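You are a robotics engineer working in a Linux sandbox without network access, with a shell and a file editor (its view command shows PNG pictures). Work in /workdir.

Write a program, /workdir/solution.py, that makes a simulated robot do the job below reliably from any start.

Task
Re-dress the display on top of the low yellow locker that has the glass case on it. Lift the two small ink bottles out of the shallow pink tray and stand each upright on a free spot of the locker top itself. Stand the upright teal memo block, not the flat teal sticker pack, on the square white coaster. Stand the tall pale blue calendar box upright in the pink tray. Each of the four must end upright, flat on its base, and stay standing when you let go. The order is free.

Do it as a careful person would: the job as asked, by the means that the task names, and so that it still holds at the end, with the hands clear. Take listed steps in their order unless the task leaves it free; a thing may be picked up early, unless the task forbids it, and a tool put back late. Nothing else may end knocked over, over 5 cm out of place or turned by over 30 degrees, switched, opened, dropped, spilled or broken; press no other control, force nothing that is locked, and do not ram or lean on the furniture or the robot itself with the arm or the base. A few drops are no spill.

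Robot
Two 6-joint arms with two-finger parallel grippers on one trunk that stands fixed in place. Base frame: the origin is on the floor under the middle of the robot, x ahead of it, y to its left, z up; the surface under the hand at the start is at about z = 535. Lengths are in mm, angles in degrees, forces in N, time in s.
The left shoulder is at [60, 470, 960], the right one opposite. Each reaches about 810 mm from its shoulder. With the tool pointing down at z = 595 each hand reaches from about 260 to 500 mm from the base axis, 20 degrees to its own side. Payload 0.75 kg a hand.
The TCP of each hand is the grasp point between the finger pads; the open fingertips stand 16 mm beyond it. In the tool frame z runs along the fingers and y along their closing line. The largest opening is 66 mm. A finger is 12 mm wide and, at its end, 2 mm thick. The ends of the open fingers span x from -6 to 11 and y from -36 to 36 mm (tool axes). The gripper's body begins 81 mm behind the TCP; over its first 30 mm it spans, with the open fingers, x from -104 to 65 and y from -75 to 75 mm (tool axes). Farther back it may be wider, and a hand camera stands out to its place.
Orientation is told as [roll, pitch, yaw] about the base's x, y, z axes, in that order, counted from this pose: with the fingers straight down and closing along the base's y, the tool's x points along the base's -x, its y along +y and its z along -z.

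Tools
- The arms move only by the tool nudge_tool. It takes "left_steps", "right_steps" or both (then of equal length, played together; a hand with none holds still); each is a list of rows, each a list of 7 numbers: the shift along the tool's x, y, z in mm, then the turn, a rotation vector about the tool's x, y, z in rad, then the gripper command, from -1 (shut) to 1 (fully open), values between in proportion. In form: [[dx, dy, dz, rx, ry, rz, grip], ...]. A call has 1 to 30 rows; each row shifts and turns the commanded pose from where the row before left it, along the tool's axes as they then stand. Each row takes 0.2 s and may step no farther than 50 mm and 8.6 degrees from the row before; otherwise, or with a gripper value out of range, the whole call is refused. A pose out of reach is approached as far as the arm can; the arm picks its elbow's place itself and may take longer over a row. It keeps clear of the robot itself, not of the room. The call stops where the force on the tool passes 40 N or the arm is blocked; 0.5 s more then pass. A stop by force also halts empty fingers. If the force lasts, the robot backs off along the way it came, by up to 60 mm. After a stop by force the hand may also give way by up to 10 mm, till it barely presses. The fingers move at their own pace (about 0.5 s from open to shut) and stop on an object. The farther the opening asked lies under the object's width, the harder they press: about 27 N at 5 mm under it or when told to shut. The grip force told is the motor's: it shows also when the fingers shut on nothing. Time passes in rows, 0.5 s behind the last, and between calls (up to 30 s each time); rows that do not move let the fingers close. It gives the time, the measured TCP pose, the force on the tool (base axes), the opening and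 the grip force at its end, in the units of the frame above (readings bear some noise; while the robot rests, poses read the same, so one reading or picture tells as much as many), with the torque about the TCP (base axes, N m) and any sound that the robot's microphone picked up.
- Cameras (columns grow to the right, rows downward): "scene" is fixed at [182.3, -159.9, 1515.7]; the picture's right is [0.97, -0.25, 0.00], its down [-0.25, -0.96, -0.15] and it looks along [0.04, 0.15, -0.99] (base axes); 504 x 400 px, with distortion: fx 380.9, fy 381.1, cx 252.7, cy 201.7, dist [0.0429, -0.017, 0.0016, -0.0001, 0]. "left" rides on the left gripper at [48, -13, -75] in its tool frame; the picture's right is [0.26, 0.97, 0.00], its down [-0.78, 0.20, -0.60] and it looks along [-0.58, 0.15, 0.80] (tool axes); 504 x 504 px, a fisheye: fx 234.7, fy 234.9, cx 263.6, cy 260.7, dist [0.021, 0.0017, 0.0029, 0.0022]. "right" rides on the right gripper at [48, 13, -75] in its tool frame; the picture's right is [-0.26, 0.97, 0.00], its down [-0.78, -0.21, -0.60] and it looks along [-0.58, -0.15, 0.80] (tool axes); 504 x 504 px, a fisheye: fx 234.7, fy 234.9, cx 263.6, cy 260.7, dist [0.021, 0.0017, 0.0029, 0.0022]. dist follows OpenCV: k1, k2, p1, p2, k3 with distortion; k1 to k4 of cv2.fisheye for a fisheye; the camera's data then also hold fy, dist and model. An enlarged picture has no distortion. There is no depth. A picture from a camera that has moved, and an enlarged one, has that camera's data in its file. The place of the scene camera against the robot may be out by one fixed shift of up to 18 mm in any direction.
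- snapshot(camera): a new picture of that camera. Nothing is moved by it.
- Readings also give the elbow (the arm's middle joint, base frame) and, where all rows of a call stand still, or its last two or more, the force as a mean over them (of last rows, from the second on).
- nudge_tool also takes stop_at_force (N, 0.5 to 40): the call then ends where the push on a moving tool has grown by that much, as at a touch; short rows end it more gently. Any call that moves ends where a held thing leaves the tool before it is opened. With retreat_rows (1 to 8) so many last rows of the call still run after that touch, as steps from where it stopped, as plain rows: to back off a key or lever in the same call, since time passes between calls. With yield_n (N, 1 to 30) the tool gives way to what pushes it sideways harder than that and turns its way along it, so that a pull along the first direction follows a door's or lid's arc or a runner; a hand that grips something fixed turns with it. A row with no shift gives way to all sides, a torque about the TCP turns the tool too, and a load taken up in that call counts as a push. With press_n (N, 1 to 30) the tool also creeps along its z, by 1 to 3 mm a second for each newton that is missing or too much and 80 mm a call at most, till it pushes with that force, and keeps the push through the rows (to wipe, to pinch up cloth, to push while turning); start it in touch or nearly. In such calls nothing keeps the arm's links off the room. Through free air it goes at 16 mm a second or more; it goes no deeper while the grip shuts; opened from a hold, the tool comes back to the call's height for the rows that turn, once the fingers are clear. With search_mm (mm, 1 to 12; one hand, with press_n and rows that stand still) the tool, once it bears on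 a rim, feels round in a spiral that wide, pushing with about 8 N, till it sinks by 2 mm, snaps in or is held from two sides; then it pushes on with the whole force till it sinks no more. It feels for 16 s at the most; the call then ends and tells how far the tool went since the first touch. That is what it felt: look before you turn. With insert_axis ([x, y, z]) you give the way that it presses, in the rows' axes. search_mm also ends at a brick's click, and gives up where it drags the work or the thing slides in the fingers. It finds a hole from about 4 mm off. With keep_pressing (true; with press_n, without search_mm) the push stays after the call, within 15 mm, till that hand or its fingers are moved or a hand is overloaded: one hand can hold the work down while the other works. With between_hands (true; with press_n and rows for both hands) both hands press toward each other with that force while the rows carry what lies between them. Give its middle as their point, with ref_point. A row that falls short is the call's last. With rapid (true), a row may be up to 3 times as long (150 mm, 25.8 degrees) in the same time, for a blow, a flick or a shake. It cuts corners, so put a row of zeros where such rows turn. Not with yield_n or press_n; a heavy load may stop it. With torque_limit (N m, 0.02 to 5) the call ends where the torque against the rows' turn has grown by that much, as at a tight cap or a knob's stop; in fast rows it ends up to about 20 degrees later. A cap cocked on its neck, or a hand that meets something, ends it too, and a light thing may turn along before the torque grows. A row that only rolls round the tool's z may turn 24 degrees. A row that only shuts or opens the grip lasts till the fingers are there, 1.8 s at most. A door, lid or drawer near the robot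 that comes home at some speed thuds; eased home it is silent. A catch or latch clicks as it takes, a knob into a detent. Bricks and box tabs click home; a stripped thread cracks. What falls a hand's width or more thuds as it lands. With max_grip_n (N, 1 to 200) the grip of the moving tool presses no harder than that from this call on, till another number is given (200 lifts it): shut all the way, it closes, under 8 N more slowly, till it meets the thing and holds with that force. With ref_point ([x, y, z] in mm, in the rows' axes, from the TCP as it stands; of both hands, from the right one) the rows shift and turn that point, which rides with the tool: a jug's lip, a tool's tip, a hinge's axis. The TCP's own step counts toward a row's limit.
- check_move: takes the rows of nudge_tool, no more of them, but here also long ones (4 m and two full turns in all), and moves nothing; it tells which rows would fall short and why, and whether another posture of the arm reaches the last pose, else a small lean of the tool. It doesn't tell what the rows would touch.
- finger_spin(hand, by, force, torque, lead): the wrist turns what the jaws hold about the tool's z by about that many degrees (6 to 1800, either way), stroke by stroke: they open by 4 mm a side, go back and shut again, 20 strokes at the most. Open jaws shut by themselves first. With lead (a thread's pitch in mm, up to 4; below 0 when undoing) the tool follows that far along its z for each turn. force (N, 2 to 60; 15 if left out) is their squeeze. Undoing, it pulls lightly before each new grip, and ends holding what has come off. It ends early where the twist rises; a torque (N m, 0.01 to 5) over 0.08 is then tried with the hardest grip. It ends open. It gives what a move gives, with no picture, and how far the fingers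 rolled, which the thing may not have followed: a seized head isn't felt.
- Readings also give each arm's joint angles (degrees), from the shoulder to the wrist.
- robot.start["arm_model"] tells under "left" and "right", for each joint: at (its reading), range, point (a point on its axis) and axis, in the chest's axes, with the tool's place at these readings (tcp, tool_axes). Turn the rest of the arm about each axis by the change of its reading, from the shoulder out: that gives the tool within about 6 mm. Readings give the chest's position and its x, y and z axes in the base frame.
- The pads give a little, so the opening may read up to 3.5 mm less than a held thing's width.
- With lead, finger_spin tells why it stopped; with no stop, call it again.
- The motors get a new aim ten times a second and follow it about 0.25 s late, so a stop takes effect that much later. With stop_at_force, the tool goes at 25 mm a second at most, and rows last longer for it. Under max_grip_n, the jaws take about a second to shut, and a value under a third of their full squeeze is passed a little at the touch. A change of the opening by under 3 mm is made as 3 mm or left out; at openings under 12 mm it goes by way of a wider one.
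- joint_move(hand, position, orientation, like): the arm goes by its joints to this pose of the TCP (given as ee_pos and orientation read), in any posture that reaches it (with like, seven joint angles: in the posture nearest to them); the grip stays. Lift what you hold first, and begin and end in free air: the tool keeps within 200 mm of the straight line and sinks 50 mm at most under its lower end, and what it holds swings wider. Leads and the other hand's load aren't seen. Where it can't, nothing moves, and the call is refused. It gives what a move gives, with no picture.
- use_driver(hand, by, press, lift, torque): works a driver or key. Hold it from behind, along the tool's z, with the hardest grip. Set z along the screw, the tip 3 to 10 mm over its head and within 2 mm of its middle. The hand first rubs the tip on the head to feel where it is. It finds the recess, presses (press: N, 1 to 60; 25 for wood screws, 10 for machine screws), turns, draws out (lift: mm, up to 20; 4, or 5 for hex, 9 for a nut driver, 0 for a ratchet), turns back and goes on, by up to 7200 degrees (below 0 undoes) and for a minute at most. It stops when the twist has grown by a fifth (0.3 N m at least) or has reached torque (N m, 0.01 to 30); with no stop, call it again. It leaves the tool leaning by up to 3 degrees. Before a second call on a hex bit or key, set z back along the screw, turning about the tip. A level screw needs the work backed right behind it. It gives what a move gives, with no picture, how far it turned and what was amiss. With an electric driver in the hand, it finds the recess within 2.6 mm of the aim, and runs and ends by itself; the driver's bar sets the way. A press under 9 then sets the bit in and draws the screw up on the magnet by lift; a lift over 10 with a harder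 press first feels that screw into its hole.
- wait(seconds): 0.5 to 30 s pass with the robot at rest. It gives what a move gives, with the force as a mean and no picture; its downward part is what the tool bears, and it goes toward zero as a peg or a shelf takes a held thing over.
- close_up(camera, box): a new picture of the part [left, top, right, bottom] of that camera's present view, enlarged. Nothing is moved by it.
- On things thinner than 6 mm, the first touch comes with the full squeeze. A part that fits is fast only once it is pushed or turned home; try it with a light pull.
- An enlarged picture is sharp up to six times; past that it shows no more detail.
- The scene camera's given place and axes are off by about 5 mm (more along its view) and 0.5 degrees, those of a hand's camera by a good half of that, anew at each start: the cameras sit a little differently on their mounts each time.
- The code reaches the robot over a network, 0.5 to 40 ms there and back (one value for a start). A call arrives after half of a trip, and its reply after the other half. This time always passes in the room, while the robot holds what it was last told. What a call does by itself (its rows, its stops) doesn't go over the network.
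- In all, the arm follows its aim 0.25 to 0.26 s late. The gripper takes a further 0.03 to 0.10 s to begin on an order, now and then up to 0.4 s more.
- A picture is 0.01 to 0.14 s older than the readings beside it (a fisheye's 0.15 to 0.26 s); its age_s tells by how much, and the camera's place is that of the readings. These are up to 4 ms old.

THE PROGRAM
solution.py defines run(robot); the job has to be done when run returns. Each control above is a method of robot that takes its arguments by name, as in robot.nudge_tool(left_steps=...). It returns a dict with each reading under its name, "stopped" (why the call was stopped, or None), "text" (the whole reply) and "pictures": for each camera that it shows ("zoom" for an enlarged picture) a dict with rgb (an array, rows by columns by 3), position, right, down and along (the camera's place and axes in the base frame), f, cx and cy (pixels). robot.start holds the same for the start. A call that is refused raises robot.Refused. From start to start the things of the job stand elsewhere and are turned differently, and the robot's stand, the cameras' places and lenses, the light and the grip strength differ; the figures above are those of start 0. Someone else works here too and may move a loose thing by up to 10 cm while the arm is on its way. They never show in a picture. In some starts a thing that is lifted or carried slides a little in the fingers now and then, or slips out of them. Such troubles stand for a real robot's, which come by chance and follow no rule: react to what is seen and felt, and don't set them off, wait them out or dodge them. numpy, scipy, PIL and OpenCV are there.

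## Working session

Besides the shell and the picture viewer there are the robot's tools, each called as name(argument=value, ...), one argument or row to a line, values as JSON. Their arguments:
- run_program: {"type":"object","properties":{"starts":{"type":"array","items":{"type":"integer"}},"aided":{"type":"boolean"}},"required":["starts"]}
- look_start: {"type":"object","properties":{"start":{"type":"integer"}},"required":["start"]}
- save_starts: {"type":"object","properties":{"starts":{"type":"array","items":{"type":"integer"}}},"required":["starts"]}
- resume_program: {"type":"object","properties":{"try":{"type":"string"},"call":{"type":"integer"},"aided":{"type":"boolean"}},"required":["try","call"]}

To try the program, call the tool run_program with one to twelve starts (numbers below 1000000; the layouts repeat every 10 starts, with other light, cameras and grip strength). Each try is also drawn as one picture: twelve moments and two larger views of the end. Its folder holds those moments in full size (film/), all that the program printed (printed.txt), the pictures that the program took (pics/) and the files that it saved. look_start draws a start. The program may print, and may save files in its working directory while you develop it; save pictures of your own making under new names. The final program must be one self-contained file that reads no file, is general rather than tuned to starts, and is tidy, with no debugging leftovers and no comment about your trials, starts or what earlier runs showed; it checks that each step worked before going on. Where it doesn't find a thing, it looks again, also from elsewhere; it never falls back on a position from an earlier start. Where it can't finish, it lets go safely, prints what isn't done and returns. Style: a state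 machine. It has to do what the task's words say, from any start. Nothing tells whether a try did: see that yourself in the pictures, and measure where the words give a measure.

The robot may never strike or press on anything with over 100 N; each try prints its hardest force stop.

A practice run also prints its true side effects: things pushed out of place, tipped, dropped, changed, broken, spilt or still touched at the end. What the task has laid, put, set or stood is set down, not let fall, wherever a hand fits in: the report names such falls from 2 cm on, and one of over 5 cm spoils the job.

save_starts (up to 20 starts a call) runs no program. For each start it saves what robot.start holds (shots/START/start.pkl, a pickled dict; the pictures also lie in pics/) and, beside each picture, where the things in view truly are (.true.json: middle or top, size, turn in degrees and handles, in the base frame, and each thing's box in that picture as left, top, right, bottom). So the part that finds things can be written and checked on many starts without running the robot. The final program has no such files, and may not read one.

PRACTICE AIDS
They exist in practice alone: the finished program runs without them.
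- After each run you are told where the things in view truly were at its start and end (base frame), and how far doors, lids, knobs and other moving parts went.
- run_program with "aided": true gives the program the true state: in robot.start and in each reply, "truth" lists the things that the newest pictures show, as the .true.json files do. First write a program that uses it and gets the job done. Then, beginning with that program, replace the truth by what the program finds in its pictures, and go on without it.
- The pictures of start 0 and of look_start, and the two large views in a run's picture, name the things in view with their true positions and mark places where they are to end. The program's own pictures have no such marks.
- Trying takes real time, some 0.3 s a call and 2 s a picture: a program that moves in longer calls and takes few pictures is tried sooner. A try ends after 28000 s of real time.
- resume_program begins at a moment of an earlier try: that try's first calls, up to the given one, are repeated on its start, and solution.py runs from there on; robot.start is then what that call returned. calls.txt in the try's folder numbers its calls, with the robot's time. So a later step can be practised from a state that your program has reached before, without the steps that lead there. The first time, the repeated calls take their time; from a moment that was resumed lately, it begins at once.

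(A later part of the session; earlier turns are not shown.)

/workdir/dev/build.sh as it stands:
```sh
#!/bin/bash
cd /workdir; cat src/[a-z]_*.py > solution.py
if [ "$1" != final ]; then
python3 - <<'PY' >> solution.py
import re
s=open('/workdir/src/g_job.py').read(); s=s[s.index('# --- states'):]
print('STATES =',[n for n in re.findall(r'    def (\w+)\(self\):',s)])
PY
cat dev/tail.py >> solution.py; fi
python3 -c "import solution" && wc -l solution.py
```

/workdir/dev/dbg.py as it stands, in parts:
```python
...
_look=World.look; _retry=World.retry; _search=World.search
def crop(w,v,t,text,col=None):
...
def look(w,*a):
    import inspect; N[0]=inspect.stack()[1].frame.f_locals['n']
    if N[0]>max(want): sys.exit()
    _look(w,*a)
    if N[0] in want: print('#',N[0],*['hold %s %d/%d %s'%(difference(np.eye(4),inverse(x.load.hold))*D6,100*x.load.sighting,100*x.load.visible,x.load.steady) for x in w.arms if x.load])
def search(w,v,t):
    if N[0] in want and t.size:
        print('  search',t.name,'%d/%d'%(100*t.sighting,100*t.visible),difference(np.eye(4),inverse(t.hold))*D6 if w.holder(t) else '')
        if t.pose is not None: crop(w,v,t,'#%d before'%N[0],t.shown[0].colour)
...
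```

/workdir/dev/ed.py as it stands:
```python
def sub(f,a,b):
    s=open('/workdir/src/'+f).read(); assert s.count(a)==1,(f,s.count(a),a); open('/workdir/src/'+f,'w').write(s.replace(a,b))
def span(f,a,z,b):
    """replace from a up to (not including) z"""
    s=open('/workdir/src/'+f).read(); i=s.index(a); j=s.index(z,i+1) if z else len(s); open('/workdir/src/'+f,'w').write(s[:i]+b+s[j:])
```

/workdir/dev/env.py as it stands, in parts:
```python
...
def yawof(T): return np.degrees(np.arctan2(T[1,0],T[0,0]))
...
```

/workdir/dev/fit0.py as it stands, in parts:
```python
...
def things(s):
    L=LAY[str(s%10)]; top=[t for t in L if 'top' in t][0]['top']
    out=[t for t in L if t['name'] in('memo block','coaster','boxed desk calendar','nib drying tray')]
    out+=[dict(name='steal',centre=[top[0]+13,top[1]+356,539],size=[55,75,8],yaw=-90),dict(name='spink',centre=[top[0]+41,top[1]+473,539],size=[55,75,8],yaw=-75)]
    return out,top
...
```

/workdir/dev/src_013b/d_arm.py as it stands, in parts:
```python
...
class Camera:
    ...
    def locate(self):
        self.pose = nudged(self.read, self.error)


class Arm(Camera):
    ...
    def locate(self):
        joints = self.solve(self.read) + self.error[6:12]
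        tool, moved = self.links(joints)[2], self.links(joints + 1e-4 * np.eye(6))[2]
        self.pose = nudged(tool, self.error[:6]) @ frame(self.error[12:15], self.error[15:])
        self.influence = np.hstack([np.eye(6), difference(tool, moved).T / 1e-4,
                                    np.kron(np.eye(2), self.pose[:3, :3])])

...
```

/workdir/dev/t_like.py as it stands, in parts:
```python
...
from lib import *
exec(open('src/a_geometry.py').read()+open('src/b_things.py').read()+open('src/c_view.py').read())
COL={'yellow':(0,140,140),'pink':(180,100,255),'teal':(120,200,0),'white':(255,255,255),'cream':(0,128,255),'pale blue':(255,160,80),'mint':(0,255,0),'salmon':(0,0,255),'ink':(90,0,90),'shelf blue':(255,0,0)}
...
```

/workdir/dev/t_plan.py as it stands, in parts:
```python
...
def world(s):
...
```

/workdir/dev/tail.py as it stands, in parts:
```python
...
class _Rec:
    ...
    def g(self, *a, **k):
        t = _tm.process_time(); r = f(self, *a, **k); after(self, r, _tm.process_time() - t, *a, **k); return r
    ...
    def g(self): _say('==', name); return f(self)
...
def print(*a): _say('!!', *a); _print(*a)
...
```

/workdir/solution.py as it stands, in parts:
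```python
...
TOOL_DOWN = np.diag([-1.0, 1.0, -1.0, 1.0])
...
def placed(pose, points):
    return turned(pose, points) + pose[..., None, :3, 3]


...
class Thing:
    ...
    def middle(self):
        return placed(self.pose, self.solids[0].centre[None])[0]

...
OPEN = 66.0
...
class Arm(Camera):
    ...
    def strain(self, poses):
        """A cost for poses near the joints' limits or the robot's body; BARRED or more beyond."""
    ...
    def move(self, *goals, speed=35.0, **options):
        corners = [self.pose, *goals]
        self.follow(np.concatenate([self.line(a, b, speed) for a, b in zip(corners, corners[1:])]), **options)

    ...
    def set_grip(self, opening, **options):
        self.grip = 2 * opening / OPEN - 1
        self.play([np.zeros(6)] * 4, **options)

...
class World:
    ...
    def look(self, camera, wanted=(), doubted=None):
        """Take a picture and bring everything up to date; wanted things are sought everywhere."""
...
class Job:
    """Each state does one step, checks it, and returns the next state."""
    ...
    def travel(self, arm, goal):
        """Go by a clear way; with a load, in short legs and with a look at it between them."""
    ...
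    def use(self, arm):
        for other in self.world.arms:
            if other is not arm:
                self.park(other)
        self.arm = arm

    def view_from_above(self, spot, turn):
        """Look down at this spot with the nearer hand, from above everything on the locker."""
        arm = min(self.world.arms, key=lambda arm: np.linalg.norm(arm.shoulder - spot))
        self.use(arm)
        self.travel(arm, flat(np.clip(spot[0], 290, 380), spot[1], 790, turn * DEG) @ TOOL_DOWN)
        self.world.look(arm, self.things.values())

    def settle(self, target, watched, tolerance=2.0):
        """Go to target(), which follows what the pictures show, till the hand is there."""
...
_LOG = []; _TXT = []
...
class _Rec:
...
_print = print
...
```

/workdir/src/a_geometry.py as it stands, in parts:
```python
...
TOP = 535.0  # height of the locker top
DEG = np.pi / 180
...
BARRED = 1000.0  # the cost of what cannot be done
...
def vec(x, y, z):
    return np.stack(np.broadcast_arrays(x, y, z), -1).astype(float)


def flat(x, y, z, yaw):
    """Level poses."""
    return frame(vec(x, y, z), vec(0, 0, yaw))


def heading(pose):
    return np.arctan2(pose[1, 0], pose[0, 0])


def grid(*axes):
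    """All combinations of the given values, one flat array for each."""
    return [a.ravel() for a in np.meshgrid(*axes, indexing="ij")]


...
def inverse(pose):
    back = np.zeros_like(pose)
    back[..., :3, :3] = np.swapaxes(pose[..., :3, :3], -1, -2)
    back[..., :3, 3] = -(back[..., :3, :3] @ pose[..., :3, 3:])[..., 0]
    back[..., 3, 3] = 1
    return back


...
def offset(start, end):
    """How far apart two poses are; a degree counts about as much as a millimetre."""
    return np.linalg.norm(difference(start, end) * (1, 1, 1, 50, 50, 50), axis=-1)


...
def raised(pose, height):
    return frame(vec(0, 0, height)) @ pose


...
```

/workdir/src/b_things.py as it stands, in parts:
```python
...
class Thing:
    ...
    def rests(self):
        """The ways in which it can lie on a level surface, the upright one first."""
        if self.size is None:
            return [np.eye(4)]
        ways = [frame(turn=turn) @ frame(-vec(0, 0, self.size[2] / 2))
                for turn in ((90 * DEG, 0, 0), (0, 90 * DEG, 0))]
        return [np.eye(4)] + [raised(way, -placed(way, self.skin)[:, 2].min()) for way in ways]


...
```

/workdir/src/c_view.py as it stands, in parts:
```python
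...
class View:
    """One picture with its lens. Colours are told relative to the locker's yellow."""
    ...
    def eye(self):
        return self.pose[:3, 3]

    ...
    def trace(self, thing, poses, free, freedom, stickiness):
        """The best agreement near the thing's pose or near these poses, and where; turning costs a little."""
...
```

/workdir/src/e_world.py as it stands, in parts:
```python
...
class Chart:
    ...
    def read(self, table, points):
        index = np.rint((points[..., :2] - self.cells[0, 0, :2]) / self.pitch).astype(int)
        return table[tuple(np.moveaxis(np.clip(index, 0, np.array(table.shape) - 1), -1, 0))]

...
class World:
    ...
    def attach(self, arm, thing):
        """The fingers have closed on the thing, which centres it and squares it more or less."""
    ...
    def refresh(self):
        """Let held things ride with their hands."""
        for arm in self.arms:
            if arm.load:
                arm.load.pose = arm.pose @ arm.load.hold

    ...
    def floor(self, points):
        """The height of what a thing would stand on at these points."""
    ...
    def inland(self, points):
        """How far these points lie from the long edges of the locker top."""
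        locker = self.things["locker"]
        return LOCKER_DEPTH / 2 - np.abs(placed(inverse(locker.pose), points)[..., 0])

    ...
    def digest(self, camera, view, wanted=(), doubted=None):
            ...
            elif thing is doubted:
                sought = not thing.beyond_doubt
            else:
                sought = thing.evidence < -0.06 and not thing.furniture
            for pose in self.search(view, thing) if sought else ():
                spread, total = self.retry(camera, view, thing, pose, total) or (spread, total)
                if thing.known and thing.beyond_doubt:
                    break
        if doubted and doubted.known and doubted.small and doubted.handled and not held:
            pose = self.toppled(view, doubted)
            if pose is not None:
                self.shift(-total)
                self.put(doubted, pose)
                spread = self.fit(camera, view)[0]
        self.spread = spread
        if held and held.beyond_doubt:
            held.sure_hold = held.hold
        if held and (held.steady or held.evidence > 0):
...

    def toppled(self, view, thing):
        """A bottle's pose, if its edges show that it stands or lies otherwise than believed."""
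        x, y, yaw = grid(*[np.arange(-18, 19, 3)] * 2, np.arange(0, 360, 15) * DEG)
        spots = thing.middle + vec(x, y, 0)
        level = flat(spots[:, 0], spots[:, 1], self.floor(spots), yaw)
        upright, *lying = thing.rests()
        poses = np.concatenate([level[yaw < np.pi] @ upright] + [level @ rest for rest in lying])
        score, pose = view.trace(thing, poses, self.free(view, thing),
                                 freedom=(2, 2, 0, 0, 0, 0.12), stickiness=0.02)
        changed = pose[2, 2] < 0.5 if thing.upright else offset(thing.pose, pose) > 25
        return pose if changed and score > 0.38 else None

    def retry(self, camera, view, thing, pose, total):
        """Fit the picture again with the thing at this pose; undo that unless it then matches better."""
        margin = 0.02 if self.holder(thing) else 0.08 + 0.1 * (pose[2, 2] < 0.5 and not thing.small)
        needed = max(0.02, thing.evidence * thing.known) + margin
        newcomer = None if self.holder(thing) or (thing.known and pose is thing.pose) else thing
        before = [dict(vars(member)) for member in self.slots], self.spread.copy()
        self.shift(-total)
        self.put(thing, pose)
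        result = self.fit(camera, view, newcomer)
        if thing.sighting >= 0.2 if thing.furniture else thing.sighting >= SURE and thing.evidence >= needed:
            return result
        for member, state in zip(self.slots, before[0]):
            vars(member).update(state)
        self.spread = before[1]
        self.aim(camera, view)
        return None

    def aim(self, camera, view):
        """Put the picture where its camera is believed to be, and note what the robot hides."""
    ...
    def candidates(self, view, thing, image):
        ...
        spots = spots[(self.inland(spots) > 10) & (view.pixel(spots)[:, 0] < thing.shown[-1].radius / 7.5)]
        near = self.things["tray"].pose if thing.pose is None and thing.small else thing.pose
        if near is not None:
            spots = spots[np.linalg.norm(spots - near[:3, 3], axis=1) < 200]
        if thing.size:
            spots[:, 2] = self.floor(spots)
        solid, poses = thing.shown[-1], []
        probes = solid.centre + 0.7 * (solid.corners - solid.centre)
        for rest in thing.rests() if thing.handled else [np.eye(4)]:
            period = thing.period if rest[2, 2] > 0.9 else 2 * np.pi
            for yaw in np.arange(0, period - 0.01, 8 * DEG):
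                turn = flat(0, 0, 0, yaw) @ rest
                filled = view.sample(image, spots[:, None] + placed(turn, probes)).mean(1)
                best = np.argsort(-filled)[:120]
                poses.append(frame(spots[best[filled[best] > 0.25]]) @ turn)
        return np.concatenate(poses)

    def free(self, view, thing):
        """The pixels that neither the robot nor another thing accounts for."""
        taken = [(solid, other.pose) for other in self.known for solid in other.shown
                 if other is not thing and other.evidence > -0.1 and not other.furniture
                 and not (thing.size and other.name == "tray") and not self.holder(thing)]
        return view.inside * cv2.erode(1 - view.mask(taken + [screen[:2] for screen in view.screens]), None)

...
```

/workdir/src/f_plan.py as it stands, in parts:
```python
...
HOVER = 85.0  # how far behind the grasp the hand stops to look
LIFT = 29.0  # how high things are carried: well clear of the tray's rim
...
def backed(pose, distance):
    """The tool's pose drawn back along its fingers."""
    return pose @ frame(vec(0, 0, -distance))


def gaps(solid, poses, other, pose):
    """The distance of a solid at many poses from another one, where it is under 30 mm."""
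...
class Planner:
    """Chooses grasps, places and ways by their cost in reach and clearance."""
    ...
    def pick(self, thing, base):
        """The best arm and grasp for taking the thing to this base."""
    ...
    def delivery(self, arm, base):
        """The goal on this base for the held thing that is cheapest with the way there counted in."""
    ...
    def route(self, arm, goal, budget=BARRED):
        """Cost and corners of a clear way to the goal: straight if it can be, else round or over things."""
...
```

```bash
cd /workdir && python3 - <<'E'
s=open('dev/dbg.py').read()
s=s.replace("    _look(w,*a)\n","    _look(w,*a)\n    if N[0] in want and os.environ.get('T'):\n        t=next(t for t in w.things.values() if t.name.startswith(os.environ['T'])); v=View(w.robot.snapshot(0)['pictures'][a[0].name]); w.aim(a[0],v)\n        if t.known: crop(w,v,t,'#%d %d/%d yaw %d'%(N[0],100*t.sighting,100*t.visible,yawof(t.pose)))\n")
open('dev/dbg.py','w').write(s)
E
export OMP_NUM_THREADS=1 OPENBLAS_NUM_THREADS=1; grep "look" runs/011_start17/log.txt | head -12 | cut -c1-130;  T=white python3 dev/dbg.py 011_start17 $(grep "look" runs/011_start17/log.txt | head -8 | awk '{print substr($1,2)}') | grep -v "calendar\|likeness" | head -30
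```

```text
#3 look s 2.8s [-1.5  2.8  7.7 -0.1 -0.   0. ] loc 76/67 tra 95/100 coa 100/65 mem 85/100 cal 96/100 tea 100/100 pin 96/100 tal 10
#5 look r 1.8s [ 2.6 -6.1  6.1  2.2  2.4 -8.4] loc 73/38 tra 93/97 coa 100/55 cal 86/100 whi 83/70 tea 55/34 tal 100/36
#7 look r 0.8s [ 1.5 -6.1  5.   2.1  2.2 -8.5] loc 87/28 tra 93/100 coa 100/52 cal 76/100 whi 80/70 tea 85/53 tal 100/16
#9 look r 0.7s [ 1.3 -9.5  4.9  2.6  1.8 -9. ] loc 82/41 tra 86/89 cal 96/100 whi 66/68 low 100/72
#12 look l 0.2s [ 2.6  4.2  3.1 -1.2  0.7  0.9] loc 93/25 coa 90/26 mem 100/87 tea 100/61 pin 100/100 tal 100/11
#15 look r 1.9s [ 1.7 -9.3  4.7  2.6  2.6 -8.5] loc 83/32 tra 95/93 mem 72/100 cal 84/90 whi 76/68 tea 53/57 pin 66/69 tal 100/69 
#18 look r 1.1s [ 1.5 -7.9  4.   2.1  2.2 -8.5] loc 90/23 tra 100/81 coa 100/31 cal 78/84 whi 84/75 bla 84/56 low 100/58
#20 look r 0.3s [  1.8 -11.    2.5   2.4   1.6  -8.9] loc 100/10 tra 97/93 cal 48/50 whi 95/50 bla 82/52 tal 100/22
#25 look r 0.3s [  2.4 -12.4   2.8   2.4   1.5  -9.1] loc 72/10 tra 100/70 cal 20/30 whi 86/50 bla 85/61
#28 look r 0.3s [  2.9 -12.7   3.2   2.2   1.5  -9.2] tra 100/62 whi 84/43 bla 100/36
#32 look r 0.5s [  2.3 -12.6   2.9   2.3   1.6  -9.2] tra 100/54 cal 0/18 whi 88/56 bla 91/27 hold [   6.7    0.7   35.5 -124.1 -1
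#34 look r 0.3s [  2.5 -12.5   2.8   2.2   1.4  -9.2] tra 69/47 cal 55/40 whi 100/47 bla 100/40 hold [   6.7    0.8   35.5 -124.1 
  search memo block 0/0 
   retry [505. 265. 535.  96.   1.] -> [505.5 266.5 535.   97.6   1. ] 85/100 True
   retry [ 315. -295.  535.  112.    1.] -> [ 316.4 -296.1  535.   110.8    1. ] 96/100 True
  search white-capped bottle 0/0 
  search black-capped bottle 0/0 
# 3
  search white-capped bottle 0/0 
   retry [ 429. -189.  539.    8.    1.] -> [ 428.2 -189.6  539.     9.2    1. ] 81/76 True
  search black-capped bottle 0/0 
# 5
  search black-capped bottle 0/0 
# 7
  search black-capped bottle 0/0 
# 9
  search black-capped bottle 0/0 
# 12
  search black-capped bottle 0/0 
# 15
  search black-capped bottle 0/0 
   retry [ 495. -210.  539.   80.    1.] -> [ 495.2 -209.5  539.    75.8    1. ] 82/54 True
# 18
# 20
```

View /workdir/view/o.png

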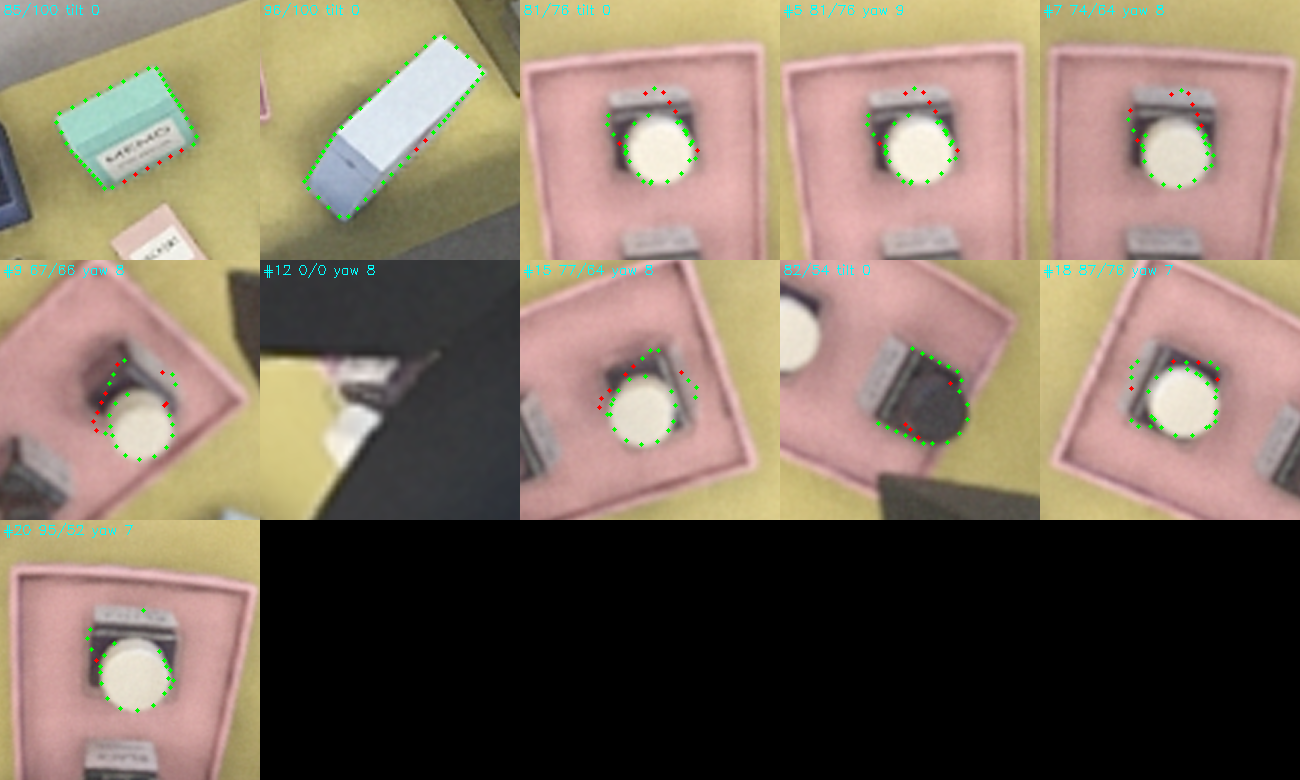

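```bash
cd /workdir && python3 - <<'E'
exec(open('dev/ed.py').read())
sub('e_world.py','''doubted.small and doubted.handled and not held:
            pose = self.toppled(view, doubted)''','''doubted.small and doubted.visible > 0.15 and not held:
            pose = self.second_opinion(view, doubted)''')
span('e_world.py','    def toppled(','    def retry(','''    def second_opinion(self, view, thing):
        """A bottle's pose, if its edges show that it stands or lies otherwise than its colours suggest."""
        x, y, yaw = grid(*[np.arange(-18, 19, 3)] * 2, np.arange(0, 360, 15) * DEG)
        spots = thing.middle + vec(x, y, 0)
        level = flat(spots[:, 0], spots[:, 1], self.floor(spots), yaw)
        poses = np.concatenate([level[yaw < np.pi]] + [level @ rest for rest in thing.rests()[1:]])
        score, pose = view.trace(thing, poses, self.free(view, thing),
                                 freedom=(2, 2, 0, 0, 0, 0.12), stickiness=0.02)
        if thing.upright:
            changed = pose[2, 2] < 0.5 or abs(np.sin(2 * (heading(pose) - heading(thing.pose)))) > 0.45
        else:
            changed = offset(thing.pose, pose) > 25
        return pose if changed and score > 0.38 else None

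''')
sub('e_world.py','''level @ rest for rest in thing.rests()[1:]])''','''level @ rest for rest in thing.rests()[1:]])''')
sub('b_things.py','''        """The ways in which it can lie on a level surface, the upright one first."""
        if self.size is None:''','''        """The ways in which it may rest on a level surface, the upright one first."""
        if not self.handled:''')
sub('e_world.py','for rest in thing.rests() if thing.handled else [np.eye(4)]:','for rest in thing.rests():')
E
cat dev/t_plan.py | head -30
```

```text
exec(open('/workdir/dev/env.py').read())
def world(s):
    st=load(s); w=World(Fake(st)); L=LAY[str(s%10)]; top=[t for t in L if 'top' in t][0]['top']; nb=0
    for x in L:
        n=NAMES.get(x['name'])
        if n=='bottle': n=('white','black')[nb]+'-capped bottle'; nb+=1
        if n: w.put(w.things[n],flat(*x['centre'][:2],x['foot_top_z'][0],x['yaw']*DEG))
    for n,c in (('teal sticker pack',(13,356)),('pink sticker pack',(41,473)),('tall glass',(90,225)),('low glass',(120,116)),('locker',(40,-7))):
        w.put(w.things[n],flat(top[0]+c[0],top[1]+c[1],TOP,0))
    C=Chart.cells; free=(C[...,1]>top[1]-240)|(np.abs(C[...,0]-top[0]-40)>105)
    w.chart.to_clutter=4*cv2.distanceTransform(free.astype(np.uint8),cv2.DIST_L2,3); w.chart.to_doubt=w.chart.to_clutter; w.chart.to_unknown=w.chart.to_clutter*0+999
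    for a in w.arms: a.read=frame((300,450*a.side,850))@TOOL_DOWN
    return w
if __name__=='__main__':
  for s in range(10):
    w=world(s); P=Planner(w); out=[]
    for n in BASES:
        t,b=w.things[n],w.things[BASES[n]]; t0=time.time(); cost,arm,g=P.pick(t,b)
        if cost>=BARRED: out.append(n[:3]+' NONE'); continue
        r1=P.route(arm,backed(g,HOVER+40)); arm.read=g; arm.opening=40; w.attach(arm,t); arm.read=raised(g,LIFT); w.refresh()
        goal=P.pair(arm,t,b,arm.pose[None],np.zeros(1))[2]; end=goal@inverse(t.hold)
        r2=P.route(arm,raised(end,LIFT)); arm.read=end; w.detach(arm); arm.read=backed(end,100); arm.opening=66
        h=inverse(t.pose)@end
        out.append('%s %s c%.0f lean%.0f skew%.0f r%d,%d z%d %.0fs'%(n[:3],arm.name[0],cost,np.degrees(np.arccos(-g[2,2])),np.degrees(np.arcsin(g[2,1])),len(r1),len(r2),max(c[2,3] for c in r2)-end[2,3],time.time()-t0)+(' %s'%goal[:2,3] if b.furniture else ''))
    print(s,' | '.join(out))
```

```bash
cd /workdir && cat > dev/t_lying.py <<'E'
src=open('/workdir/dev/t_plan.py').read().split("if __name__")[0]; exec(src)
import multiprocessing as mp
def case(a):
    s,k=a; rng=np.random.default_rng(s*100+k); w=world(s); P=Planner(w); t=w.things['white-capped bottle']; t.handled=True; tr=w.things['tray']; o=w.things['black-capped bottle']
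    for arm in w.arms: arm.locate()
    for _ in range(500):
        p=tr.pose[:3,3]+np.r_[rng.uniform(-130,130,2),0]; p[2]=w.floor(p[None])[0]; yaw=rng.uniform(0,6.28); t.pose=flat(*p,yaw)@t.rests()[1+(rng.random()<.3)]
        if all(gaps(s_,t.pose[None],h,x.pose)[0]>(-.5 if x is tr else 3) for x in w.known if x is not t and not x.furniture for h in x.hard for s_ in t.hard) and w.inland(p[None])[0]>40 and w.chart.read(w.chart.to_clutter,p)>40 and p[0]-w.things['locker'].pose[0,3]<100: break
    t0=time.process_time(); cost,arm,g=P.pick(t,w.things['locker']); d=t.pose[:3,2]
    out=dict(s=s,p=p,dir=np.degrees(np.arctan2(d[1],d[0])),cost=cost,tray=p[2]>536,dt=time.process_time()-t0,ok=False)
    if cost<BARRED:
        out['arm']=arm.name; out['lean']=np.degrees(np.arccos(-g[2,2])); r0=P.route(arm,backed(g,HOVER))[0]
        arm.read=g; arm.locate(); arm.opening=41 if abs(t.pose[2,1])>.5 else 33; w.attach(arm,t); arm.read=raised(g,TOP+LIFT-t.bottom); arm.locate(); w.refresh()
        goal=P.delivery(arm,w.things['locker'])
        if goal is not None:
            out['ok']=r0<BARRED; out['up']=goal[2,2]>.9; out['rc']=P.route(arm,raised(goal,TOP+LIFT-goal[2,3])@inverse(t.hold))[0]
    return out
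if __name__=='__main__':
    with mp.Pool(2) as p: R=p.map(case,[(s,k) for s in range(10) for k in range(int(sys.argv[1]))])
    pickle.dump(R,open('/tmp/ly.pkl','wb'))
    print('pick',np.mean([r['cost']<BARRED for r in R]),'ok',np.mean([r['ok'] for r in R]),'upright at once',np.mean([r.get('up',False) for r in R]),'in tray',np.mean([r['ok'] for r in R if r['tray']]),'costs',np.percentile([r['cost'] for r in R if r['ok']],[10,50,90]),'dt',np.mean([r['dt'] for r in R]))
    for lo in range(-180,180,45):
        Q=[r for r in R if lo<=r['dir']<lo+45]; print(lo,'%d/%d'%(sum(r['ok'] for r in Q),len(Q)),end=' | ')
E
export OMP_NUM_THREADS=1 OPENBLAS_NUM_THREADS=1; time python3 dev/t_lying.py 10 2>&1 | head -20
```

```text
Traceback (most recent call last):
  File "/workdir/dev/t_lying.py", line 21, in <module>
    print('pick',np.mean([r['cost']<BARRED for r in R]),'ok',np.mean([r['ok'] for r in R]),'upright at once',np.mean([r.get('up',False) for r in R]),'in tray',np.mean([r['ok'] for r in R if r['tray']]),'costs',np.percentile([r['cost'] for r in R if r['ok']],[10,50,90]),'dt',np.mean([r['dt'] for r in R]))
                                                                                                                                                                                                                  ~~~~~~~~~~~~~^^^^^^^^^^^^^^^^^^^^^^^^^^^^^^^^^^^^^^^^^^^^^^
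real	0m8.830s
user	0m15.860s
sys	0m0.806s
```

```bash
cd /workdir && sed -n '126,146p' runs/013_start40/calls.txt | cut -c1-110; cat > dev/resume.py <<'E'

# ======================= practice harness: begin in mid-run =======================
_rec_init = _Rec.__init__
def _init(s, robot):
    _rec_init(s, robot)
    if len(robot.start.get('pictures', {})) < 3:
        pics = {}
        for c in ('scene', 'left', 'right'):
            r = robot.snapshot(camera=c); pics[c] = r['pictures'][c]
        s.start = {**_START, **robot.start, **robot.wait(seconds=0.5), 'pictures': pics}; robot.start = s.start
_START = {'chest position': [0.1, 0, 960]}
_Rec.__init__ = _init
_job_init = Job.__init__
def _ji(self, robot):
    _job_init(self, robot)
    for t in self.things.values(): t.handled = t.small
Job.__init__ = _ji
E
cat > /tmp/pivot.py <<'E'

def _true():
    r = _LOG[-1][2]; p = np.array(r['right_ee_pos']); T = [x for x in r['truth'] if x['name'] == 'ink bottle']
    if not T: return '?'
    x = min(T, key=lambda x: np.linalg.norm(x['centre'] - p)); return 'z%d t%d w%.0f F%.1f' % (x['centre'][2], x['tilt'], r['right_gripper_width'], r['right_grip_force'])
def choose(self):
    w = self.world; t = self.things['black-capped bottle']; arm = w.arms[1]; self.use(arm); self.thing = t
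    for F in (6, 3, 1.5, 1):
        if not t.known: t.pose = flat(450, -271, TOP, 0); self.view_from_above(vec(450, -271, TOP), 0)
        self.travel(arm, flat(min(t.middle[0], 430), t.middle[1], 680, 0) @ TOOL_DOWN); w.look(arm, doubted=t)
        _print('F', F, 'pose', t.pose[:3, 3], t.pose[:3, 2].round(2).tolist(), _true())
        if t.upright: break
        d = t.pose[:3, 2]; c = placed(t.pose, np.array([[0, 0, 51.]]))[0]
        G = flat(c[0], c[1], c[2] + 4, np.arctan2(d[1], d[0]) + np.array([0, np.pi])) @ TOOL_DOWN; g = G[np.argmin(arm.strain(G))]; grasp = inverse(t.pose) @ g
        self.travel(arm, backed(g, 70))
        for dist in (48, 0): self.settle(lambda: backed(t.pose @ grasp, dist), t, 2)
        arm.set_grip(0, max_grip_n=F); arm.set_grip(0); out = [_true()]; g = arm.pose
        for h in (10, 20, 30, 40, 50):
            arm.move(raised(g, h), speed=5); out.append(_true())
        _print('   ', ' | '.join(out)); w.look(arm)
        if ' t8' in out[-1] or ' t9' in out[-1]: arm.move(raised(g, 1), speed=6); arm.set_grip(OPEN); arm.move(backed(arm.pose, 90), speed=14)
        else: break
    return None
Job.choose = choose
E
dev/build.sh && cat dev/resume.py /tmp/pivot.py >> solution.py
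```

```text
126 278.7 s nudge_tool
127 280.9 s nudge_tool
128 284.0 s nudge_tool
129 285.8 s nudge_tool
130 285.8 s snapshot
131 292.8 s nudge_tool
132 296.6 s nudge_tool
133 296.6 s snapshot
134 301.3 s nudge_tool
135 301.3 s snapshot
136 308.4 s nudge_tool
137 309.8 s nudge_tool
138 309.8 s snapshot
139 314.8 s nudge_tool
140 314.8 s snapshot
141 320.8 s nudge_tool
142 320.9 s snapshot
143 328.6 s nudge_tool
144 330.4 s nudge_tool
145 330.4 s snapshot
146 334.7 s nudge_tool
1776 solution.py
```

```bash
cd /workdir && ls && ls dev src && wc -l src/*.py && cat dev/build.sh && cat dev/resume.py && cat /tmp/pivot.py
```

```text
dev
pics
runs
shots
solution.py
src
start0
view
dev:
bad.py
brief.py
bset.pkl
bset.py
build.sh
col.py
col2.py
dbg.py
drift.pkl
drift.py
ed.py
env.py
err.pkl
est.pkl
est.py
fit0.py
fric.py
held.py
holds.py
kin.py
knock.py
lag.py
layouts.json
lg.sh
lib.py
meas.py
mont.py
moves.py
ov.py
rep.py
resume.py
show.py
show2.py
slides.py
slips.py
src_011
src_012
src_013b
summ.py
t_arm.py
t_b2.py
t_b3.py
t_bot.py
t_chart.py
t_det.py
t_free.py
t_grain.py
t_like.py
t_log.py
t_lying.py
t_map.py
t_plan.py
tail.py
tr.py
v.py

src:
a_geometry.py
b_things.py
c_view.py
d_arm.py
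e_world.py
f_plan.py
g_job.py
  198 src/a_geometry.py
  118 src/b_things.py
  218 src/c_view.py
  181 src/d_arm.py
  413 src/e_world.py
  227 src/f_plan.py
  373 src/g_job.py
 1728 total
#!/bin/bash
cd /workdir; cat src/[a-z]_*.py > solution.py
if [ "$1" != final ]; then
python3 - <<'PY' >> solution.py
import re
s=open('/workdir/src/g_job.py').read(); s=s[s.index('# --- states'):]
print('STATES =',[n for n in re.findall(r'    def (\w+)\(self\):',s)])
PY
cat dev/tail.py >> solution.py; fi
python3 -c "import solution" && wc -l solution.py

# ======================= practice harness: begin in mid-run =======================
_rec_init = _Rec.__init__
def _init(s, robot):
    _rec_init(s, robot)
    if len(robot.start.get('pictures', {})) < 3:
        pics = {}
        for c in ('scene', 'left', 'right'):
            r = robot.snapshot(camera=c); pics[c] = r['pictures'][c]
        s.start = {**_START, **robot.start, **robot.wait(seconds=0.5), 'pictures': pics}; robot.start = s.start
_START = {'chest position': [0.1, 0, 960]}
_Rec.__init__ = _init
_job_init = Job.__init__
def _ji(self, robot):
    _job_init(self, robot)
    for t in self.things.values(): t.handled = t.small
Job.__init__ = _ji

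def _true():
    r = _LOG[-1][2]; p = np.array(r['right_ee_pos']); T = [x for x in r['truth'] if x['name'] == 'ink bottle']
    if not T: return '?'
    x = min(T, key=lambda x: np.linalg.norm(x['centre'] - p)); return 'z%d t%d w%.0f F%.1f' % (x['centre'][2], x['tilt'], r['right_gripper_width'], r['right_grip_force'])
def choose(self):
    w = self.world; t = self.things['black-capped bottle']; arm = w.arms[1]; self.use(arm); self.thing = t
    for F in (6, 3, 1.5, 1):
        if not t.known: t.pose = flat(450, -271, TOP, 0); self.view_from_above(vec(450, -271, TOP), 0)
        self.travel(arm, flat(min(t.middle[0], 430), t.middle[1], 680, 0) @ TOOL_DOWN); w.look(arm, doubted=t)
        _print('F', F, 'pose', t.pose[:3, 3], t.pose[:3, 2].round(2).tolist(), _true())
        if t.upright: break
        d = t.pose[:3, 2]; c = placed(t.pose, np.array([[0, 0, 51.]]))[0]
        G = flat(c[0], c[1], c[2] + 4, np.arctan2(d[1], d[0]) + np.array([0, np.pi])) @ TOOL_DOWN; g = G[np.argmin(arm.strain(G))]; grasp = inverse(t.pose) @ g
        self.travel(arm, backed(g, 70))
        for dist in (48, 0): self.settle(lambda: backed(t.pose @ grasp, dist), t, 2)
        arm.set_grip(0, max_grip_n=F); arm.set_grip(0); out = [_true()]; g = arm.pose
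        for h in (10, 20, 30, 40, 50):
            arm.move(raised(g, h), speed=5); out.append(_true())
        _print('   ', ' | '.join(out)); w.look(arm)
        if ' t8' in out[-1] or ' t9' in out[-1]: arm.move(raised(g, 1), speed=6); arm.set_grip(OPEN); arm.move(backed(arm.pose, 90), speed=14)
        else: break
    return None
Job.choose = choose
```

resume_program(
  try="013_start40",
  call=141,
  aided=true,
)

```text
start 40: the program ran to its end; ended at 339 s after 9 calls; force stops 0; side effects: ink tipped; picture: runs/014_start40/film.png
truly, at the start (base frame, mm): ink bottle middle [375.0, -190.0, 567.0], turned -166.0 degrees; near locker top top [370.0, -190.0, 535.0], turned -90.0 degrees; ink bottle middle [357.0, -122.0, 567.0], turned -166.0 degrees; memo block middle [470.0, 173.0, 585.0], turned 67.0 degrees; coaster middle [270.0, 66.0, 537.0], turned -160.0 degrees; boxed desk calendar middle [297.0, -354.0, 590.0], turned 4.0 degrees; nib drying tray middle [366.0, -156.0, 542.0], turned -76.0 degrees; candy pouch middle [605.0, -262.0, 750.0], turned -91.0 degrees; enamel pin box middle [440.0, -490.0, 574.0], turned -88.0 degrees; enamel pin box middle [360.0, -490.0, 554.0], turned -91.0 degrees; candy pouch middle [671.0, -267.0, 750.0], turned -91.0 degrees; wooden bookmark middle [470.0, 35.0, 640.0], turned -90.0 degrees; wooden bookmark middle [473.0, 35.0, 640.0], turned -90.0 degrees; wooden bookmark middle [476.0, 35.0, 640.0], turned -90.0 degrees; glass display case lid middle [409.0, -630.0, 633.0], turned to -0.0 degrees (shut 0.0, open 100.0); enamel pin box middle [390.0, -580.0, 571.0], turned -85.0 degrees
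truly, at the end (base frame, mm): ink bottle middle [481.0, -285.0, 552.0], turned 62.0 degrees; near locker top top [370.0, -190.0, 535.0], turned -90.0 degrees; ink bottle middle [357.0, -122.0, 567.0], turned -166.0 degrees; memo block middle [470.0, 173.0, 585.0], turned 67.0 degrees; coaster middle [270.0, 66.0, 537.0], turned -160.0 degrees; boxed desk calendar middle [297.0, -354.0, 590.0], turned 4.0 degrees; nib drying tray middle [366.0, -156.0, 542.0], turned -76.0 degrees; candy pouch middle [605.0, -262.0, 750.0], turned -91.0 degrees; wooden bookmark middle [519.0, -74.0, 633.0], turned -90.0 degrees; wooden bookmark middle [521.0, -74.0, 632.0], turned -90.0 degrees; wooden bookmark middle [524.0, -74.0, 633.0], turned -90.0 degrees; candy pouch middle [604.0, -134.0, 750.0], turned -89.0 degrees; enamel pin box middle [440.0, -490.0, 574.0], turned -88.0 degrees; display glass middle [490.0, -74.0, 573.0], turned 0.0 degrees; candy pouch middle [671.0, -267.0, 750.0], turned -91.0 degrees; enamel pin box middle [360.0, -490.0, 554.0], turned -91.0 degrees
truly, parts that move: glass display case lid turns from 0 (shut) to 100 (open) degrees: -0 at the start, -0 to -0 on the way, -0 at the end
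Traceback (most recent call last):
  File "solution.py", line 1772, in run
    try: job.run()
         ~~~~~~~^^
  File "solution.py", line 1388, in run
    state = state()
  File "solution.py", line 1804, in choose
    _print('F', F, 'pose', t.pose[:3, 3], t.pose[:3, 2].round(2).tolist(), _true())
                                                                           ~~~~~^^
  File "solution.py", line 1796, in _true
    r = _LOG[-1][2]; p = np.array(r['right_ee_pos']); T = [x for x in r['truth'] if x['name'] == 'ink bottle']
                                  ~^^^^^^^^^^^^^^^^
KeyError: 'right_ee_pos'
```

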